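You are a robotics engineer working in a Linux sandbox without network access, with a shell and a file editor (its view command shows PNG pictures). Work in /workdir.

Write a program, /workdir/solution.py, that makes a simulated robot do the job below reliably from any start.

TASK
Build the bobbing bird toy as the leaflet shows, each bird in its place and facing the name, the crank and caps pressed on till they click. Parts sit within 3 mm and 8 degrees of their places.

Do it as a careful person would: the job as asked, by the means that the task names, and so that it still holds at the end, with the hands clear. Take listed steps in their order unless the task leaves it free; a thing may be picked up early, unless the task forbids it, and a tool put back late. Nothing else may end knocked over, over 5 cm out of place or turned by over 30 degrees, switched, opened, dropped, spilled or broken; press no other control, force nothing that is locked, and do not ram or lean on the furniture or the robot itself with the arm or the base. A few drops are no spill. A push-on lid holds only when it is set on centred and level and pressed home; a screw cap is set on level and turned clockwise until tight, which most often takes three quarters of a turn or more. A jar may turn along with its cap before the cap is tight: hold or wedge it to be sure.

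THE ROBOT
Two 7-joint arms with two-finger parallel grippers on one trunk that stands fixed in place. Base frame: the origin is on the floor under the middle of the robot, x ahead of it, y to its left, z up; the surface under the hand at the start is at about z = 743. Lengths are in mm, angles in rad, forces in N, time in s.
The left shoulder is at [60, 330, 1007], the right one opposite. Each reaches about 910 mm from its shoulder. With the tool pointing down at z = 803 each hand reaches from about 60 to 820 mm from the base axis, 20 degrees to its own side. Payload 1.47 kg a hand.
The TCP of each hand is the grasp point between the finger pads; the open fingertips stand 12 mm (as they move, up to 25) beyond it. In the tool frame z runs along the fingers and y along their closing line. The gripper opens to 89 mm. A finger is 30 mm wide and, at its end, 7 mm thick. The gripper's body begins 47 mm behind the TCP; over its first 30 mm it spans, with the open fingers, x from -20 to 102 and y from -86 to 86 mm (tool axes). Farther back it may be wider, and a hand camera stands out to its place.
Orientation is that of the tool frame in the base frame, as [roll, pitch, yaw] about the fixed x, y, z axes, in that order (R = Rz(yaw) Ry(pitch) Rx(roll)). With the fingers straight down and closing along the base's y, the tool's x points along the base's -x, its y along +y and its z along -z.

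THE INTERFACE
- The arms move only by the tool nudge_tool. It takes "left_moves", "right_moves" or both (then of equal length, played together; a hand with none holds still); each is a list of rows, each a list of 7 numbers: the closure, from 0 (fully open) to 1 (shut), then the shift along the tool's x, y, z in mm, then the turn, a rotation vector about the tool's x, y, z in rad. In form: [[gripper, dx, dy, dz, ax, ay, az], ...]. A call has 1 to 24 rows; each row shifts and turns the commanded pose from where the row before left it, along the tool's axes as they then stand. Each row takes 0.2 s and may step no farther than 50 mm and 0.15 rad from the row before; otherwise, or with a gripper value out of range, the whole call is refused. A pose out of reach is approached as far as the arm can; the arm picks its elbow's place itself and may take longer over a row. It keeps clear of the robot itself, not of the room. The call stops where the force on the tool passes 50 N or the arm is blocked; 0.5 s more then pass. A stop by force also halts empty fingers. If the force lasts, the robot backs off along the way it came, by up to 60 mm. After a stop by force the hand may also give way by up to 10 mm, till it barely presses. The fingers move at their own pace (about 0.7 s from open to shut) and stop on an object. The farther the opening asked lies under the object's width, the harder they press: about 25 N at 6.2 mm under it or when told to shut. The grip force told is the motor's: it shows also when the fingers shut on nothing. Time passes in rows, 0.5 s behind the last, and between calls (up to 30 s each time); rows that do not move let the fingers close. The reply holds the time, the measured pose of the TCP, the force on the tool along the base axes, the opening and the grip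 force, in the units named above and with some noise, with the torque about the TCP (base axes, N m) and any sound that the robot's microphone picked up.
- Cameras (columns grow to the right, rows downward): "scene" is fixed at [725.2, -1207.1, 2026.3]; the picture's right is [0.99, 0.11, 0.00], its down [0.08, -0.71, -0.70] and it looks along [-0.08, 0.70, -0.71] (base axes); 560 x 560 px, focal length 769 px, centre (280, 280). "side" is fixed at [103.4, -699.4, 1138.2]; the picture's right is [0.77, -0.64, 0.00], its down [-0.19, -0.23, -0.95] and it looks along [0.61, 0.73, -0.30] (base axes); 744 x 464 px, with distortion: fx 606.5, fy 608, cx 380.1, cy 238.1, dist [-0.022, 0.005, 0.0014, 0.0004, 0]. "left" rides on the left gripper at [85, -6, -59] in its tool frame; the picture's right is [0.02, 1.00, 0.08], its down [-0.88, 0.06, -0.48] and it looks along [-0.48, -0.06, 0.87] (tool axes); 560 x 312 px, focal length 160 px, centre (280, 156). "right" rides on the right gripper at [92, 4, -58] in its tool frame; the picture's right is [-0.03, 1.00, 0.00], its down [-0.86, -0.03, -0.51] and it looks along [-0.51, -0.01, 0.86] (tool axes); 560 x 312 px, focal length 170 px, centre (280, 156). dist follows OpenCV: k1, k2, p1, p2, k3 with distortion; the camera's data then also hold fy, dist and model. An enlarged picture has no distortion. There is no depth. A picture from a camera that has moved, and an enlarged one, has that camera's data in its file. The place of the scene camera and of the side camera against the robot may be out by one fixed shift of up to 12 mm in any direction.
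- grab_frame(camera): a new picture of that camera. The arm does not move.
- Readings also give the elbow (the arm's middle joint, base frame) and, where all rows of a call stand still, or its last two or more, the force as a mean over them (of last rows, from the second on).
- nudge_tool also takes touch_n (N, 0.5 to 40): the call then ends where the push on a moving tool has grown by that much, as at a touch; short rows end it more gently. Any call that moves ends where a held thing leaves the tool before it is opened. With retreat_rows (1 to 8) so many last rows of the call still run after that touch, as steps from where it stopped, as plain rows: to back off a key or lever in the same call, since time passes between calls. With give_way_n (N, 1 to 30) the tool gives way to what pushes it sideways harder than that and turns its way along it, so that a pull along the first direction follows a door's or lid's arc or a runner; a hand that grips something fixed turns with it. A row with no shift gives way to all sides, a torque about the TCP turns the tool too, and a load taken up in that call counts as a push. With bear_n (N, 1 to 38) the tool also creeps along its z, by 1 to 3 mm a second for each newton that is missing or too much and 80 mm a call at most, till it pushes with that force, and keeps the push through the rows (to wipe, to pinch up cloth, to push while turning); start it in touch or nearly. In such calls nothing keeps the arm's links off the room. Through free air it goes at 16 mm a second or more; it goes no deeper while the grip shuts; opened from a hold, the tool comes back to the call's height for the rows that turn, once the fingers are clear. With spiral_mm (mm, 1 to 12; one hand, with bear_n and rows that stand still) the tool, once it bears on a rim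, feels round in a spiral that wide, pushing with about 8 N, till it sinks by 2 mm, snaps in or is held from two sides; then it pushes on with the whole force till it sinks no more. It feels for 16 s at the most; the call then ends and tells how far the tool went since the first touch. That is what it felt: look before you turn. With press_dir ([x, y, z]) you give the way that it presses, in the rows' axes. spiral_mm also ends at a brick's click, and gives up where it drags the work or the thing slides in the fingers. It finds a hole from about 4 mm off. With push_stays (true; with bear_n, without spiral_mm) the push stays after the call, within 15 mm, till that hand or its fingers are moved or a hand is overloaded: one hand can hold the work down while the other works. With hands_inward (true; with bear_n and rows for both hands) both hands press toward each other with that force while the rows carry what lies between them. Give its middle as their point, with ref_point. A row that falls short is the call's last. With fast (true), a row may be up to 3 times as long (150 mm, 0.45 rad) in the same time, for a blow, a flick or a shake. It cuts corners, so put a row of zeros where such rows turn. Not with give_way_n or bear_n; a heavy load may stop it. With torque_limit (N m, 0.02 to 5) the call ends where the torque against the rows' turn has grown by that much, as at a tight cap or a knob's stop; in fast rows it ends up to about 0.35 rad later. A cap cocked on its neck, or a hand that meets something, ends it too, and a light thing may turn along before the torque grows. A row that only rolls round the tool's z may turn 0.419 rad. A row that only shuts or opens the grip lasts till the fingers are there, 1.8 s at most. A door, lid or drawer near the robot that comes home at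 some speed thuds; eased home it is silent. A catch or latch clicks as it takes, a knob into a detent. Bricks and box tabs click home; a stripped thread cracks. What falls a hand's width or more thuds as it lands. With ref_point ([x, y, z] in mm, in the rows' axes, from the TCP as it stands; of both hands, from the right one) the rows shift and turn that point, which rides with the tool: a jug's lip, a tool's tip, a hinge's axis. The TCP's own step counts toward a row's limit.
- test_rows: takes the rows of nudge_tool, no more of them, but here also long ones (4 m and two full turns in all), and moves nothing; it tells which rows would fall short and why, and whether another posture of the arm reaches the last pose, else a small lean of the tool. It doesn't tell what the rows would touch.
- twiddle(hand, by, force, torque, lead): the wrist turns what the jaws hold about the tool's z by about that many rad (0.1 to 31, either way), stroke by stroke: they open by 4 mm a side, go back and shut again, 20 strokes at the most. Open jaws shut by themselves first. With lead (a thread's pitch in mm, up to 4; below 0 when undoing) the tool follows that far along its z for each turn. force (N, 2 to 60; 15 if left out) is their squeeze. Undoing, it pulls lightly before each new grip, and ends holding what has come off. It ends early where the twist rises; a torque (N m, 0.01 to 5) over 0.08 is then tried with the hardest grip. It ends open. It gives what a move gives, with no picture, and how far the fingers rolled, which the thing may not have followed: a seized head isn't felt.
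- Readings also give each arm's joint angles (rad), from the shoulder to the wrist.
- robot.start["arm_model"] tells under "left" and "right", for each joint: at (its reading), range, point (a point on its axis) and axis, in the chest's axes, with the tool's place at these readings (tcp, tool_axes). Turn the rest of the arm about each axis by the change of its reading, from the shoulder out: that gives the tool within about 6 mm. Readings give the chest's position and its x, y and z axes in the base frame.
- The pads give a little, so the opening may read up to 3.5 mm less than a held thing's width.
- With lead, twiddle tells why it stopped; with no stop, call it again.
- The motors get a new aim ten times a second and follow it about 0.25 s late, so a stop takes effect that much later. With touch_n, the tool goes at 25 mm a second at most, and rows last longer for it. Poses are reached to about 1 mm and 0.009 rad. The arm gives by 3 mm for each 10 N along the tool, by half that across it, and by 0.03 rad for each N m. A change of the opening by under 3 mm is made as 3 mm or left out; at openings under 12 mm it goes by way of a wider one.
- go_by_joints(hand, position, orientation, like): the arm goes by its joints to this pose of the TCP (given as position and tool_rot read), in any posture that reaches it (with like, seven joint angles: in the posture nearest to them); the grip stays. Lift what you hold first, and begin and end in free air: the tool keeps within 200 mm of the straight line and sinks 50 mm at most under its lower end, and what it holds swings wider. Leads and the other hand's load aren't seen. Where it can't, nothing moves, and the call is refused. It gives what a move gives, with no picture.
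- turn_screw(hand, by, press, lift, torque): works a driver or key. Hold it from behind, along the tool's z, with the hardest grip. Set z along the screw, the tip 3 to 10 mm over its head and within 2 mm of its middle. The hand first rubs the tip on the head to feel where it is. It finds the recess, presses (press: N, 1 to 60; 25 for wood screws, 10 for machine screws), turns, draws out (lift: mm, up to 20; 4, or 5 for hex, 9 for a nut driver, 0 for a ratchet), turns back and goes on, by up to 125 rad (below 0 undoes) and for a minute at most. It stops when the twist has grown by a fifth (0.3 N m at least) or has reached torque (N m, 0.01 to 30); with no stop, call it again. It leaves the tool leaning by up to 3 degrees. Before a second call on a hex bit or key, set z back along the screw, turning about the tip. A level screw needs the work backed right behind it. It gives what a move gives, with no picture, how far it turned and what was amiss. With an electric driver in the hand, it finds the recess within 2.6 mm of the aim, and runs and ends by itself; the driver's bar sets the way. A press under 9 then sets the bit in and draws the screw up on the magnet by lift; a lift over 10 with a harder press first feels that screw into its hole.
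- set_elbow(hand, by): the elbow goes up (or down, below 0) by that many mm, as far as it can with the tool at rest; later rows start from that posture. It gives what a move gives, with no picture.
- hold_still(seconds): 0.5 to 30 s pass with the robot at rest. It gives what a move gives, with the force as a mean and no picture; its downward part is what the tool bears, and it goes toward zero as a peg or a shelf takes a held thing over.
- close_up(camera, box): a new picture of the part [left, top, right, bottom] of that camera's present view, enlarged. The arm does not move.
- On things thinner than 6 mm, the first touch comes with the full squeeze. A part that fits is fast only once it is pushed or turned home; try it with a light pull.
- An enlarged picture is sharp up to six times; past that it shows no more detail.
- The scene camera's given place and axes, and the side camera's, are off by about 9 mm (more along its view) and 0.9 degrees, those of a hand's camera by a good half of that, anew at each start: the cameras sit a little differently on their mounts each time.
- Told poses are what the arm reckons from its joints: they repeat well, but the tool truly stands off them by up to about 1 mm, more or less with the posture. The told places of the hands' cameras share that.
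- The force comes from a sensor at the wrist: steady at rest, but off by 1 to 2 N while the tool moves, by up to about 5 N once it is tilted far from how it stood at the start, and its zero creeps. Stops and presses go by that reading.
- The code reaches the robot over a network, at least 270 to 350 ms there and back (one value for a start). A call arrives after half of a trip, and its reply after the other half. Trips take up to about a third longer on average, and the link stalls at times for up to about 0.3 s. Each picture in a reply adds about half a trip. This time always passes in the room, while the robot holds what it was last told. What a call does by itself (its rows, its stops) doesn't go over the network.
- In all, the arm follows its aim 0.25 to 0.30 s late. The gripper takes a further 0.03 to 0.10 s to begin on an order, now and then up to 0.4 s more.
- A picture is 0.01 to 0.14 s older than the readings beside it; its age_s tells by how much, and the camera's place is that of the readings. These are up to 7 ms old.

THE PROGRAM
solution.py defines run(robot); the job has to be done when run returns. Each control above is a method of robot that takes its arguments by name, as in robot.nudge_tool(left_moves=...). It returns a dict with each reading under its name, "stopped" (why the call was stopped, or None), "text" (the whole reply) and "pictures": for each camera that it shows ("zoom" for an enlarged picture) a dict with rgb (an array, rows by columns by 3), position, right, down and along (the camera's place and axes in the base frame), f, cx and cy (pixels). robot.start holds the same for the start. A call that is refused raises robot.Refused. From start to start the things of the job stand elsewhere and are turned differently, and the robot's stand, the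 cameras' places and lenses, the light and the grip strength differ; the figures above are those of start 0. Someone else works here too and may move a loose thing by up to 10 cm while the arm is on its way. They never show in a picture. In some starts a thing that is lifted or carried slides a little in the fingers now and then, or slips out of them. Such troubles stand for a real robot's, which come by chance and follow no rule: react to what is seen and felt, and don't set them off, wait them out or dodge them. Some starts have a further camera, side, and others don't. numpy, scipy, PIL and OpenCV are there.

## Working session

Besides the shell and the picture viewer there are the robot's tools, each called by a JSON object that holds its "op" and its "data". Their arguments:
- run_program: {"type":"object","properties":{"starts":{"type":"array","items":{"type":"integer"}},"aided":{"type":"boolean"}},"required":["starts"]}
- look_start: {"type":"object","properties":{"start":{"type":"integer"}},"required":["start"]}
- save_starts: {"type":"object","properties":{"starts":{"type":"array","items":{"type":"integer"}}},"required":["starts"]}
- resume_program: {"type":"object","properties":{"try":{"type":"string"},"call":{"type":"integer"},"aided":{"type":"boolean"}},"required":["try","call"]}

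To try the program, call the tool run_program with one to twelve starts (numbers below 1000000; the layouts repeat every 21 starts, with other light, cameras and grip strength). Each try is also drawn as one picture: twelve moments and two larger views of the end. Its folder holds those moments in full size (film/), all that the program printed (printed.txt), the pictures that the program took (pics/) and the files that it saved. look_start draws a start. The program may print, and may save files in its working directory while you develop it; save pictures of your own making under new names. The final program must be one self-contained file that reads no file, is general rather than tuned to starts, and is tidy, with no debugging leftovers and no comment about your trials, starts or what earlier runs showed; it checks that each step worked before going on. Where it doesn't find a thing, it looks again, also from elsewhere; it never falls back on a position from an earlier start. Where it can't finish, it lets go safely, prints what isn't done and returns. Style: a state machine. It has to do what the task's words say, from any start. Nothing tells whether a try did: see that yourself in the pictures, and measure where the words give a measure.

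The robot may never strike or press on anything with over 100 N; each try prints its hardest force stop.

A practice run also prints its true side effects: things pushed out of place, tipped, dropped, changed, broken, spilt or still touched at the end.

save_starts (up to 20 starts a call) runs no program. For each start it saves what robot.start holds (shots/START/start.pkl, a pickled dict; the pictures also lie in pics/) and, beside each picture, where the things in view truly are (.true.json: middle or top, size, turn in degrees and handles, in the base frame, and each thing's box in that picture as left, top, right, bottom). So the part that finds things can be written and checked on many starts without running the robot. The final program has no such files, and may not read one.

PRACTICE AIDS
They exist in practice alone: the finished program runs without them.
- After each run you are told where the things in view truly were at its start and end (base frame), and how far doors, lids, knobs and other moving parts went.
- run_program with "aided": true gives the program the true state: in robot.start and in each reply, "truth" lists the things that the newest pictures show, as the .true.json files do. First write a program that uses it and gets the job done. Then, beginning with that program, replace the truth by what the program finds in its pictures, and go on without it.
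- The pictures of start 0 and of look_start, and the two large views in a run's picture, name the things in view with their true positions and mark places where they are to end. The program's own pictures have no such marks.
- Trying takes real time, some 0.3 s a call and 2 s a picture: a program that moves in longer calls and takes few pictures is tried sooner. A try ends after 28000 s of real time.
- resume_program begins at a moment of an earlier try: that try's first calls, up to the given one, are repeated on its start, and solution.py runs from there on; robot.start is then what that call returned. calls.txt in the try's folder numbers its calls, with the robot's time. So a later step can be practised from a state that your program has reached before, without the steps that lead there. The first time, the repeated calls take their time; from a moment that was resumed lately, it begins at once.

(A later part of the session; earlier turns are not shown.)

```bash
cd /workdir && cat src/h_plan.py
```

```text
# --------------------------------------------------------------------------- planning holds

HOVER = 70.0  # how high over a part the hand takes its last look
PLAY = 10.0   # how much wider than a part the fingers open
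BRACE_GAP = 30.0

Hold = namedtuple("Hold", "cost part arm tool width set_down")


class Step:
    """One part's place in the toy: its pose on the frame, the way and the depth it goes in, and what takes it."""

    def __init__(self, name, frame, place, depth, host=None):
        self.name, self.frame, self.place, self.depth, self.host = name, frame, place, depth, host
        self.way, self.standoff = (-X, 8) if name == "crank" else (-Z, 20)
        self.slack = [2, 2, 0.3] + ([0.05] * 3 if name == "rod" or "bird" in name else [0.002, 0.002, 0.05])
        self.play = 7 if name == "rod" else 3  # how far short of its place a part is in all the same
        self.part, self.loose = None, name in ("crank", "cap")

    @property
    def seat(self):
        return self.frame.pose @ self.place

    @property
    def inward(self):
        return self.frame.pose[:3, :3] @ self.way

    @property
    def mouth(self):
        return self.before(self.seat, 0)[:3, 3]

    def before(self, pose, by):
        """A seated pose drawn back till the part is so many mm before the mouth."""
        return shift(*-self.inward * (self.depth + by)) @ pose

    def holds(self, part):
        """Whether a part sits in this place."""
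        if part.name != self.name or part.pose is None:
            return False
        off = inv(nearest_twin(part, self.seat, part.pose)) @ part.pose
        mark = part.shape.centre * (part.kind != "bird")
        spin = angle_between(off[:3, 2], Z) if part.kind in ("camshaft", "crank", "cap") else norm(rotvec(off))
        return norm(apply(off, mark) - mark) < 3 and spin < np.radians(8)


def building_steps(frame, bird_order, scale):
    """The leaflet's steps, in their order."""
    def step(name, place, depth, host=None):
        lie = frames(0.0, Y, X) if name in ("camshaft", "crank") else np.eye(4)
        return Step(name, frame, shift(*np.multiply(place, scale)) @ lie, depth * scale, host)

    deck_top = DECK_Z + DECK_HEIGHT
    shaft = step("camshaft", (0, 0, SHAFT_Z), POST_TOP - SHAFT_Z + SHAFT_RADIUS)
    crank = step("crank", (SHOULDER, 0, SHAFT_Z), STUB_END - SHOULDER)
    deck = step("deck", (0, 0, DECK_Z), PIN_TOP - DECK_Z)
    caps = [step("cap", (x, PIN_Y, CAP_Z), PIN_TOP - CAP_Z) for x in (-PIN_X, PIN_X)]
    rods, birds = [], []
    for x, phase, paint in zip((-CAM_PITCH, 0, CAM_PITCH), CAM_PHASES, bird_order):
        foot = ROD_Z + CAM_THROW * np.sin(phase)
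        rods.append(step("rod", (x, 0, foot), deck_top - foot, deck))
        birds.append(step(BIRD_NAMES[paint], (x, 0, foot + ROD_LENGTH - SOCKET_DEPTH), SOCKET_DEPTH, rods[-1]))
    return [shaft, crank, deck, *caps, *rods, *birds]


def nearest_twin(part, pose, like):
    """Of the poses in which a part looks just as in a given one, that which is turned most like another."""
    twins = pose @ part.twins
    return twins[np.argmin(norm(rotvec(inv(like) @ twins)))]


def ways_to_hold(part, scale):
    """Tool poses in the part's axes, with the widths held and what each way costs.

    A line is a middle, a closing direction, a width and a cost. A pad place tells where on the pads that
    middle comes: how far from their centre line, how far from their tips, and the cost.
    """
    round_about = spins(Z, 24)[:, :3, 0]
    corners = [(side * 11, 4, 0.5) for side in (-1, 1)]
    if part.kind == "frame":
        lines = [((x, 0, POST_TOP - 6), line, 2 * POST_HALF, 0) for x in (-PIN_X, PIN_X) for line in (Y, -Y)]
        pads = [(0, 6, 0)]
    elif part.kind == "camshaft":
        lines = [((CAM_THROW * np.cos(phase), CAM_THROW * np.sin(phase), z), line, 2 * CAM_RADIUS, abs(z) / 25)
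                 for z, phase in zip((-CAM_PITCH, 0, CAM_PITCH), CAM_PHASES) for line in round_about]
        pads = [(0, 10, 0), (0, 6, 0.2)]
    elif part.kind == "crank":
        lines = [(Z * CRANK_THICKNESS / 2, line, 2 * CRANK_RADIUS, 0) for line in round_about]
        lines += [(Z * CRANK_THICKNESS / 2 + 12 * out, line, CRANK_THICKNESS, 2)
                  for out in round_about[::4] for line in (Z, -Z)]
        pads = [(10, 10, 0), (-10, 10, 0), (0, 4, 0.5), *corners]
    elif part.kind == "deck":
        lines = [((x, 0, DECK_HEIGHT / 2), line, 2 * DECK_HALF[1], (x / 40) ** 2)
                 for x in (-55, -30, 0, 30, 55) for line in (Y, -Y)]
        lines += [((0, y, DECK_HEIGHT / 2), line, DECK_HEIGHT, 1) for y in (-18, 18) for line in (Z, -Z)]
        pads = [(0, 5.5, 0), (0, 2, 0.2), (0, -4.3, 2.5), *corners]
    elif part.kind == "cap":
        lines = [(Z * 7.5, X, 2 * CAP_RADIUS, 0), (Z * 9, X, 2 * CAP_RADIUS, 0.4), (Z * 9.7, Z, CAP_HEIGHT, 2)]
        pads = [(0, 5, 0), (7, 3, 0.25), (-7, 3, 0.25), *corners]
    elif part.kind == "rod":
        lines = [(Z * (ROD_LENGTH - 9), X, 2 * ROD_HALF, 0), (Z * ROD_LENGTH / 2, Z, ROD_LENGTH, 2)]
        pads = [(0, 10, 0), (0, 3, 0.4), (12.5, 2.3, 0.6), (-12.5, 2.3, 0.6)]
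    else:
        lines = [((0, -1, 27.5), side * np.array([np.cos(roll), 0, np.sin(roll)]), 2 * BIRD_HALF + 8 * roll ** 2,
                  2 * abs(roll)) for roll in np.radians(range(-30, 31, 10)) for side in (-1, 1)]
        lines += [(Z * z, line, 20.3, cost) for z, cost in ((8.5, 2), (5, 3)) for line in round_about if abs(line[1]) > 0.9]
        lines += [((0, -11, 24.5), line, 49, 3) for line in (Z, -Z)] + [((0, 2.4, 39.4), line, 73.1, 4) for line in (Y, -Y)]
        pads = [(0, 10, 0), (0, 5, 0.3), *corners]
    tools, widths, costs = [], [], []
    for (middle, line, width, line_cost), (across, deep, pad_cost) in itertools.product(lines, pads):
        axes = spins(line, 36)[:, :3, :3] @ unit(np.cross(line, Z if abs(line[2]) < 0.9 else X))
        poses = frames(np.multiply(middle, scale), np.cross(line, axes), axes)
        tools += list(poses @ shift(-across, 0, deep - fingertip(width * scale)))
        widths += [width * scale] * len(axes)
        costs += [line_cost + pad_cost] * len(axes)
    return np.array(tools), np.array(widths), np.array(costs)


def clear_of(shape, arm, grasps, widths, costs):
    """Those ways to hold a shape in which the opened hand doesn't touch it."""
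    points = np.vstack([shape.skin[::len(shape.skin) // int(6 * shape.radius) + 1], shape.corners[::3]])
    clear = np.zeros(len(grasps), bool)
    for width in np.unique(widths):
        for batch in np.array_split(np.flatnonzero(widths == width), 20):
            clear[batch] = arm.hand(width + PLAY)[0].distance(apply(inv(grasps[batch]), points)).min(1) > 3
    return grasps[clear], widths[clear], costs[clear]


def backed_off(tools, by):
    """Tool poses moved as nearly upward as goes with the pads staying in their planes."""
    tools, line = tools.copy(), tools[..., :3, 1]
    tools[..., :3, 3] += by * unit(Z - line * line[..., 2:])
    return tools


def hovering(tools):
    return shift(0, 0, HOVER - 25) @ backed_off(tools, 25)


def from_above(tools, lenient):
    return (tools[..., 2, 2] < -0.42 + 0.08 * lenient) & (abs(tools[..., 2, 1]) < 0.58 + 0.08 * lenient)


def awkwardness(arm, tools, widths, terrain, lenient=False):
    """What it costs to close or open the fingers at each of some tool poses; infinite where it can't be done."""
    most_strain, least = (1.15, 0) if lenient else (1.0, 2)
    costs = np.full(tools.shape[:-2], np.inf)
    upright = from_above(tools, lenient)
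    tools, widths = tools[upright], np.broadcast_to(widths, upright.shape)[upright].round()
    strain = np.maximum(arm.strain(tools, terrain), arm.strain(hovering(tools)))
    cost = strain ** 2 + angle_between(tools[:, :3, 2], -Z) + abs(tools[:, 2, 1])
    cost[strain > most_strain] = np.inf
    for mishap in arm.mishaps:
        cost += 1.5 * np.exp(-np.sum(((tools - mishap) / [0.5, 0.5, 0.5, 120]) ** 2, axis=(1, 2)))
    for width in np.unique(widths):
        shut, wide = arm.hand(width)[1], arm.hand(width + PLAY)[1]
        checks = ((wide[::24], least, 0, np.inf), (shut[shut[:, 2] > fingertip(width) - 10], least, 0, np.inf),
                  (wide[::6], least, 25, np.inf), (wide, least, 0, np.inf), (wide[::3], 5, 0, 0.4))
        for points, margin, lift, price in checks:
            left = np.flatnonzero((widths == width) & np.isfinite(cost))
            for batch in np.array_split(left, len(left) * len(points) // 50000 + 1):
                cost[batch[terrain.room(apply(backed_off(tools[batch], lift), points), margin) < 0]] += price
    costs[upright] = cost
    return costs


def free_spots(bench, part):
    """Roomy places on the board, away from the frame's ends: one handy for each arm and one for both."""
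    frame = bench.parts[0]
    work_room = Bulk([box((-170, 170), (-55, 55), (0, 50))])
    heights = Terrain(bench.terrain([part]).heights, [(work_room, frame.pose)]).heights
    spots = apply(bench.board, grid((-120, 80), (-300, 300), 10))
    bare = np.uint8(abs(heights - bench.board[2, 3]) < 1)
    room = Terrain(cv2.distanceTransform(bare, cv2.DIST_L2, 5), []).height(spots)
    reaches = [norm(spots - arm.shoulder) for arm in bench.arms]
    return spots[list({np.argmax(10 * np.minimum(room, part.shape.radius + 25) - np.maximum(reach, 620) + room / 10)
                       for reach in (*reaches, np.max(reaches, axis=0))})]


def resting_poses(bench, part, sides):
    """Poses in which a part may be put down on one of its first so many undersides, and the rank of that side."""
    poses = [part.lying(underside) for underside in part.undersides[:sides]]
    poses = [(rank, pose) for rank, some in enumerate(poses) for pose in some[::len(some) // (48 // sides + 1) + 1]]
    return [(rank, shift(*spot) @ pose) for spot in free_spots(bench, part) for rank, pose in poses]


def underside_rank(part):
    """Which of its undersides a part lies on; 0 is the usual one."""
    return np.min((part.pose @ part.twins)[:, 2, :3] @ np.transpose(part.undersides), axis=0).argmin()


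def just_above(part, pose):
    """The pose in which to let go of a part that the fingers can't take all the way down: it settles by itself."""
    if part.kind == "deck":
        return shift(0, 0, 20) @ pose @ turn(X * np.radians(57) * np.sign(part.pose[2, 1]), part.shape.centre)
    return shift(0, 0, 11) @ pose


class Holds:
    """The ways to hold a part for a step, and what each costs by arm, twin and grasp."""

    def __init__(self, bench, part, step, ignoring=()):
        self.bench, self.part, self.step, self.terrain = bench, part, step, bench.terrain([part, *ignoring])
        self.grasps, self.widths, self.costs = clear_of(part.shape, bench.arms[0], *ways_to_hold(part, bench.scale))
        self.taking, self.seating = self.prices(part.pose), self.prices(step.seat).min(1, keepdims=True)
        if part.kind == "crank":
            outside, (bracer, _, _, brace) = step.before(step.seat, step.standoff), plan_brace(bench, self.terrain)
            self.seating = np.maximum(self.seating, self.prices(outside))
            self.seating[bench.arms.index(bracer)] = np.inf
            if brace is None or self.terrain.room(apply(outside, part.shape.skin), 4) < 2:
                self.seating[:] = np.inf

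    def prices(self, pose, which=slice(None)):
        tools = (pose @ self.part.twins)[:, None] @ self.grasps[which]
        return np.array([awkwardness(arm, tools, self.widths[which], self.terrain, self.bench.cramped)
                         for arm in self.bench.arms]) + self.costs[which] / 2

    def promising(self, pose, prices):
        """The cheapest grasps among those that keep the fingers above the board as the part lies in a pose."""
        tools = (pose @ self.part.twins)[:, None] @ self.grasps
        x, y, z, height = np.moveaxis(tools[..., 2, :], -1, 0)
        lowest = height + z * fingertip(self.widths) - 16 * abs(x) - abs(y) * self.widths / 2
        good = np.any(from_above(tools, self.bench.cramped) & (lowest > self.bench.board[2, 3]), axis=0)
        return np.argsort(np.where(good, prices.min((0, 1)), np.inf))[:100]

    def cheapest(self, totals, set_down=None):
        hand, twin, k = np.unravel_index(totals.argmin(), totals.shape)
        tool = self.part.pose @ self.part.twins[twin] @ self.grasps[k]
        return Hold(totals.min(), self.part, self.bench.arms[hand], tool, self.widths[k], set_down)

    def best(self):
        """The best hold that takes the part to its seat or, where no single one does that well, to a better place."""
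        direct = self.cheapest(self.taking + self.seating)
        if direct.cost < 4 or np.isinf(self.taking.min() + self.seating.min()):
            return direct
        return min(direct, self.aside(direct.cost), key=lambda hold: hold.cost)

    def aside(self, limit=np.inf):
        """The best hold that puts the part down where it is good to take anew."""
        part, best = self.part, self.cheapest(self.taking + np.inf)
        present = 0 if part.kind == "camshaft" else underside_rank(part)
        lying = resting_poses(self.bench, part, present + 1)
        places = [(pose, pose, rank, 2 + 20 * (part.kind == "camshaft")) for rank, pose in lying]
        if part.kind == "camshaft":
            places = [(pose, pose, 0, 2) for pose in self.step.seat @ spins(Z, 24)] + places
        places += [(just_above(part, pose), pose, rank, 4) for rank, pose in lying if rank < present]
        tilts = angle_between(((self.step.seat @ part.twins)[:, None] @ self.grasps)[..., :3, 2], -Z).min(0)
        for release, pose, rank, price in places:
            prospects = np.minimum(self.seating, 10 + 6 * rank + 12 * tilts * (part.kind == "camshaft"))
            first, last = self.promising(release, self.taking), self.promising(pose, prospects)
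            totals = np.full(self.taking.shape, np.inf)
            totals[..., first] = self.taking[..., first] + self.prices(release, first).min(1, keepdims=True) + price
            if totals.min() < min(best.cost, limit):
                onward = np.min(self.prices(pose, last) + prospects[..., last], initial=45)
                hold = self.cheapest(totals + onward + (onward > 10) * 2 * self.bench.chance.random(), release)
                best = min(best, hold, key=lambda hold: hold.cost)
        return best


def toy_slides(bench, members):
    """Holds on a post that slide the toy to free places on the board, the nearest first."""
    frame = bench.parts[0]
    start, toy, terrain = frame.pose, joined(frame, members), bench.terrain([frame, *members])
    grasps, widths, _ = clear_of(toy, bench.arms[0], *ways_to_hold(frame, bench.scale))
    moves = [[*aside, 0, 0, angle] for aside in grid((-120, 80), (-120, 120), 40) for angle in (0, -0.4, 0.4)]
    for move in sorted(moves, key=lambda move: norm(move[:2]) + 100 * abs(move[5]))[1:]:
        pose = nudged(start, move, (0, 0, 0))
        swept = apply(np.array(straight_way(start, pose, 8)[1:]), toy.skin)
        borne = bench.floor.height(apply(pose, grid((-80, 80), (-30, 30), 20))).min() > bench.board[2, 3] - 1
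        if borne and terrain.room(swept, 5).min() > -3:
            costs = np.array([awkwardness(arm, np.array([start @ grasps, pose @ grasps]), widths, terrain).sum(0)
                              for arm in bench.arms])
            hand, k = np.unravel_index(costs.argmin(), costs.shape)
            if np.isfinite(costs.min()):
                yield Hold(costs.min(), frame, bench.arms[hand], start @ grasps[k], widths[k], pose)


def poking_pose(arm, point, way, gap, terrain):
    """A tool pose that has the fingertips on a point, to push or to bear along a way; None if there is no room."""
    tip, choices = fingertip(gap), []
    if way[2] < -0.9:
        for heading, lean in itertools.product(spins(Z, 24), np.radians([0, -10, 10, -20, 20, -30, 30])):
            pose = frames(point, heading[:3, 0], -Z) @ turn(Y * lean, (0, 0, 8))
            choices.append((pose @ shift(0, 0, -tip), 2 * abs(lean)))
    else:
        leans, rolls = np.radians([12, 20, 30]), np.radians([0, -10, 10, -20, 20])
        for side, lean, roll in itertools.product((-1, 1), leans, rolls):
            pose = frames(point, -side * unit(way * [1, 1, 0]), -Z) @ turn(X * roll) @ turn(-Y * side * lean)
            choices.append((pose @ shift(side * 15, 0, 2 - tip), 0.3 * (side < 0)))
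    tools, costs = map(np.array, zip(*choices))
    costs = costs + np.max([awkwardness(arm, shift(*-way * back) @ tools, gap, terrain) for back in (8, 14)], axis=0)
    return tools[costs.argmin()] if np.isfinite(costs.min()) else None


def plan_brace(bench, terrain):
    """The arm, point, way and tool pose that hold the far post against a push on the crank."""
    frame = bench.parts[0].pose
    point, way = apply(frame, np.array([-POST_OUTER, 0, SHAFT_Z]) * bench.scale), frame[:3, 0]
    arm = min(bench.arms, key=lambda arm: arm.shoulder @ way)
    return arm, point, way, poking_pose(arm, point, way, BRACE_GAP, terrain)
```

```bash
cd /workdir && sed -n 1,300p src/i_job.py
```

```text
# --------------------------------------------------------------------------- the job


class State(Enum):
    FIND_BOARD = auto()
    CALIBRATE = auto()
    FIND_PARTS = auto()
    READ_LEAFLET = auto()
    PLAN = auto()
    APPROACH = auto()
    GRASP = auto()
    SET_DOWN = auto()
    SLIDE_TOY = auto()
    CARRY = auto()
    LINE_UP = auto()
    INSERT = auto()
    RELEASE = auto()
    PRESS = auto()
    RECOVER = auto()
    INSPECT = auto()
    FINISH = auto()
    DONE = auto()


class Job:
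    """The state machine: each state is a method that returns the next state."""

    def __init__(self, robot):
        self.robot, self.bench = robot, Bench(robot)
        self.frame = self.step = self.hold = self.lookout = self.goal = None
        self.steps, self.survey, self.brace = [], [], []
        self.counts = Counter()

    def run(self, state=State.FIND_BOARD):
        while state is not State.DONE:
            LOG("==", state.name)
            DUMP(self, state)
            try:
                state = getattr(self, state.name.lower())()
            except (Trouble, self.robot.Refused) as trouble:
                print("%s: %s" % (self.step.name if self.step else "looking", trouble))
                LOG("TROUBLE", trouble)
                if self.hold:
                    self.hold.arm.mishaps.append(self.hold.arm.pose)
                if self.count("troubles") > (8 if self.steps else 3):
                    state = State.FINISH
                else:
                    state = State.RECOVER if self.steps else State.FIND_BOARD

    def count(self, what):
        """Counts how often something has come to pass in the present step."""
        self.counts[self.step, what] += 1
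        return self.counts[self.step, what]

    # ---- getting ready

    def find_board(self):
        bench = self.bench
        area = WORK_PLACE + grid((-210, 220), (-480, 560), 40)
        for arm in bench.arms:
            elsewhere = shift(*bench.chance.uniform((0, -40, 0), (60, 40, 60)) * bool(self.counts))
            arm.swing_to(elsewhere @ bench.resting_pose(arm))
        board, scale, found = find_board([arm.look(area) for arm in bench.arms], WORK_PLACE[2])
        if found < 0.5:
            raise Trouble("the board isn't seen")
        bench.parts = []
        bench.set_board(board, scale, unknown_height=115)
        self.frame = Part("frame", scale)
        spots = apply(board, grid((-160, 100), (-240, 240), 6))
        pictures = [arm.look(np.vstack([spots, spots + 100 * Z])) for arm in bench.arms]
        found = search(pictures, self.frame.shape, headings(np.eye(4), range(0, 180, 6)), spots, 5)
        if not found:
            raise Trouble("the frame isn't seen")
        self.frame.pose = found[0][1]
        return State.CALIBRATE

    def half_of_board(self, arm):
        return apply(self.bench.board, grid((-200, 170), sorted((0, 385 * arm.sign)), 46))

    def calibrate(self):
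        """Looks at the frame from near and at the board from afar, and fits cameras, scale and board to that."""
        bench, frame = self.bench, self.frame
        pictures, hands, surveys = [], [], ([], [])
        for hand, arm in enumerate(bench.arms):
            near = bench.viewpoints(arm, apply(frame.pose, frame.shape.corners), 235, 5)
            for pose in near:
                bench.travel(arm, pose)
                pictures.append(bench.look_at(arm, frame.shape, frame.pose, 22))
            for pose in bench.viewpoints(arm, self.half_of_board(arm), 390, 3):
                bench.travel(arm, pose)
                surveys[hand].append(bench.look(arm, self.half_of_board(arm), 1.3))
                if surveys[hand][-1].shows(apply(frame.pose, frame.shape.corners)).mean() > 0.3:
                    pictures.append(bench.look_at(arm, frame.shape, frame.pose, 25))
            bench.rest(arm)
            hands += [hand] * (len(pictures) - len(hands))
        fixes, pose, scale, found = calibrate(pictures, hands, frame.pose, bench.scale)
        LOG("calibration", scale, found, *[np.r_[f[:3, 3], 1000 * rotvec(f)] for f in fixes])
        if min(np.median(found[np.equal(hands, hand)]) for hand in (0, 1)) < 0.7:
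            raise Trouble("the pictures of the frame don't agree")
        for picture, hand in zip(pictures, hands):
            picture.pose = picture.pose @ fixes[hand]
        mat = apply(bench.board, grid((-130, 130), (-330, 330), 10))
        for arm, fix, survey in zip(bench.arms, fixes, surveys):
            arm.set_mount(arm.mount @ fix)
            arm.mat_tint = np.median(np.vstack([picture.tints(mat[picture.shows(mat)]) for picture in survey]), axis=0)
            for picture in survey:
                picture.pose, picture.mat_tint = picture.pose @ fix, arm.mat_tint
        self.survey = surveys[0] + surveys[1]
        board = shift(0, 0, pose[2, 3] - bench.board[2, 3]) @ bench.board
        shape = mat_shape(scale)
        bench.set_board(fit_pose(self.survey + pictures, shape, board, level_doubts(shape), (12, 6, 3, 1.5)), scale)
        self.frame = Part("frame", scale)
        self.frame.pose = pose
        kit = [Part(kind, scale) for kind in ("deck", "camshaft")] + [Part("bird", scale, paint) for paint in BIRD_NAMES]
        bench.parts = [self.frame, *kit] + [Part(kind, scale) for kind in ("crank", "rod", "rod", "rod", "cap", "cap")]
        return State.FIND_PARTS

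    def find_parts(self):
        self.seek(self.survey)
        if self.missing() and self.count("searches") < 2:
            raise Trouble("not found: " + ", ".join(part.name for part in self.missing()))
        return State.READ_LEAFLET

    def read_leaflet(self):
        bench = self.bench
        sheet = bench.board @ shift(BOARD_HALF[0] * bench.scale + 25, 0, -BOARD_THICKNESS) @ turn(-Y * np.radians(58))
        pictures, self.survey = self.survey, []
        for y in (-130, -60, 0, 130):
            sureness, order = max((read_bird_order(picture, sheet) for picture in pictures), key=lambda read: read[0])
            LOG("leaflet", sureness, order)
            if sureness > 0.4:
                self.steps = building_steps(self.frame, order, bench.scale)
                return State.PLAN
            pictures = bench.look_round(apply(sheet, (50, y, 0)), 130, 2)
        raise Trouble("the leaflet can't be read")

    # ---- finding and following parts

    def missing(self):
        return [part for part in self.bench.parts if part.pose is None]

    def spot(self, pictures, spots, least):
        """Gives the missing parts the places on some spots at which the pictures show them."""
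        bench = self.bench
        terrain = Terrain(bench.floor.heights, bench.bodies())
        for name in dict.fromkeys(part.name for part in self.missing()):
            wanted = [part for part in self.missing() if part.name == name]
            shape = wanted[0].shape
            for score, pose in sightings(pictures, wanted[0], spots, bench.bodies(), terrain, len(wanted)):
                skin = apply(pose, shape.skin)
                buried = sum(np.mean(body.distance(apply(inv(at), skin)) < 0.5) for body, at in bench.bodies()[1:])
                if wanted and score > least and buried < 0.15:
                    wanted.pop().pose = right_way_round(pictures, wanted[-1], pose, bench.bodies())
                    LOG("found", name, score, apply(pose, shape.centre), pose[:3, 0], pose[:3, 2])

    def seek(self, pictures, near=None):
        """Finds the missing parts: in the given pictures, near a point if one is given, else all over the table."""
        bench = self.bench
        spots = grid((200, 950), (-650, 750), 2)
        x, y = apply(inv(bench.board), spots)[:, :2].T
        spots = spots[(x > -300) & (x < 180) & (abs(y) < 440)]
        spots[:, 2] = bench.floor.height(spots)
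        on_board = spots[:, 2] > bench.board[2, 3] - 1
        for least in (SURE, SURE, (SURE + LIKELY) / 2, LIKELY)[near is None:]:
            if not self.missing():
                break
            pictures = pictures or self.look_all_over()
            on_things = np.c_[spots[:, :2], Terrain(0, bench.bodies()).height(spots)]
            for places in (spots[on_board], spots[~on_board], on_things[on_things[:, 2] > 0]):
                self.spot(pictures, places if near is None else places[norm((places - near)[:, :2]) < 180], least)
            pictures = near = None

    def look_all_over(self):
        bench, pictures = self.bench, []
        for arm in bench.arms:
            if not arm.load:
                bench.rest(bench.other(arm))
                arm.set_gap(WIDEST_GAP)
                for pose in bench.viewpoints(arm, self.half_of_board(arm), 350, 3):
                    bench.travel(arm, pose)
                    pictures.append(bench.look(arm, self.half_of_board(arm), 1.6))
        return pictures

    def built(self):
        return [step.part for step in self.steps if step.part]

    def spare(self):
        """The parts that lie about."""
        others = self.built() + self.missing() + [arm.load for arm in self.bench.arms]
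        return [part for part in self.bench.parts[1:] if part not in others]

    def refit(self, pictures, part, doubts, start=None):
        """Whether the pictures show a part about where it was; if so, its exact place is noted."""
        members = [member for member in self.built() if member.kind == "deck" and part is self.frame]
        shape, screens = joined(part, members), self.bench.bodies([part, *members])
        score, pose = best_fit(pictures, shape, part.pose if start is None else start, doubts, screens)
        LOG("refit", part.name, score, apply(pose, part.shape.centre) - apply(part.pose, part.shape.centre), 57.3 * rotvec(pose @ inv(part.pose)))
        SHOW(pictures, shape, pose, screens)
        if score > LIKELY:
            self.shift_part(part, pose)
        return score > LIKELY

    def shift_part(self, part, pose):
        """Notes a part's pose; the frame takes along what is built into it."""
        for member in self.built() * (part is self.frame) + [part]:
            member.pose = pose @ inv(part.pose) @ member.pose

    def follow(self, arm, part, doubts, start=None):
        if not self.refit([self.bench.look_at(arm, part.shape, part.pose)], part, doubts, start):
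            raise Trouble("the %s isn't where it should be" % part.name)

    def follow_frame(self, arm):
        """Measures the frame as this hand's camera sees it from where it is."""
        pose = self.frame.pose
        level = frames([*pose[:2, 3], self.bench.board[2, 3]], unit(pose[:3, 0] * [1, 1, 0]), Z)
        self.follow(arm, self.frame, [10, 10, 1, 0.002, 0.002, 0.1], level)

    def take_stock(self, centre):
        """Looks round a place, and finds anew whatever is no longer there as it was."""
        bench, frame = self.bench, self.frame
        centre = np.r_[centre[:2], bench.board[2, 3] + 40]
        pictures = bench.look_round(centre, 135, 3)
        for part in [frame] + self.spare():
            screens = [] if part is frame else bench.bodies([part])
            views = [picture for picture in pictures if exposure(picture, part.shape, part.pose, screens) > 0.45]
            doubts = (level_doubts if part is frame or len(views) < 2 else free_doubts)(part.shape)
            if not views and part is not (self.hold and self.hold.part) or self.refit(views, part, doubts):
                continue
            if part is frame:
                self.shift_part(frame, find_toy(pictures, frame, self.built(), bench.board[2, 3]))
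            else:
                part.pose = None
        self.seek(pictures, centre)

    def feel_in_hand(self):
        """Checks that the part is still held, and measures how it sits in the fingers."""
        arm, part = self.hold.arm, self.hold.part
        if arm.gap < 4:
            raise Trouble("the fingers are empty")
        picture, screens = self.bench.look_at(arm, part.shape, part.pose), self.bench.bodies([part])
        tool = picture.pose @ inv(arm.mount)
        in_hand, found, slid = fit_in_fingers(picture, tool, part.shape, part.taken, screens)
        LOG("in hand", part.name, found, arm.gap - self.hold.width, apply(in_hand @ inv(part.taken), (0, 0, 15)) - (0, 0, 15), 57.3 * rotvec(in_hand @ inv(part.taken)), "SLID" * int(slid))
        SHOW([picture], part.shape, tool @ in_hand, screens)
        if found < 0.45:
            raise Trouble("it isn't seen in the fingers")
        part.in_hand, part.pose = in_hand, arm.pose @ in_hand
        if slid:
            part.taken = in_hand

    # ---- one part

    def plan(self):
        """Ticks off the next step if its part sits in place, else chooses a part and a hold for it."""
        step = self.step = next((step for step in self.steps if not step.part), None)
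        self.hold = None
        if not step:
            return State.INSPECT
        parts = [part for part in self.spare() if part.name == step.name]
        seated = next(filter(step.holds, parts), None)
        if seated and (self.counts[step, "insertions"] or self.counts[step, "holds"] > 10):
            if step.loose and self.count("presses") <= 3:
                return State.PRESS
            step.part = seated
            return State.PLAN
        if self.count("holds") > 16:
            return State.FINISH
        if not parts:
            raise Trouble("it isn't found")
        for part in parts:
            part.pose = self.bench.grounded(part)
        for cramped in (False, True):
            self.bench.cramped = cramped
            hold = min((Holds(self.bench, part, step).best() for part in parts), key=lambda hold: hold.cost)
            self.hold = hold if np.isfinite(hold.cost) else self.clearing_hold(parts[0])
            if self.hold:
                LOG("hold", self.hold.part.name, self.hold.cost, cramped, self.hold.arm.side, self.hold.tool[:3, 1:].T.ravel(), self.hold.set_down is not None and self.hold.set_down[:3, 2:].T.ravel())
                return State.APPROACH
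        raise Trouble("no hand can take it from where it lies to its place")

    def clearing_hold(self, part):
        """A hold that moves what leaves the hands no room for a part: another part, or the toy itself."""
        bench, frame, start = self.bench, self.frame, self.frame.pose

        def possible_without(things):
            return np.isfinite(Holds(bench, part, self.step, things).best().cost)

        places = np.vstack([apply(part.pose, part.shape.skin), apply(start, np.outer((-130, 130), X))])
        others = sorted((other for other in self.spare() if other is not part),
                        key=lambda other: other.shape.distance(apply(inv(other.pose), places)).min())
        if others and possible_without(others):
            other = next(other for count, other in enumerate(others, 1) if possible_without(others[:count]))
            hold = Holds(bench, other, [step for step in self.steps if step.name == other.name][-1]).aside()
            if np.isfinite(hold.cost):
                return hold
            others = []
        if np.isfinite(Holds(bench, part, self.step, [frame, *self.built(), *others]).taking.min()):
            for hold in toy_slides(bench, self.built()):
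```

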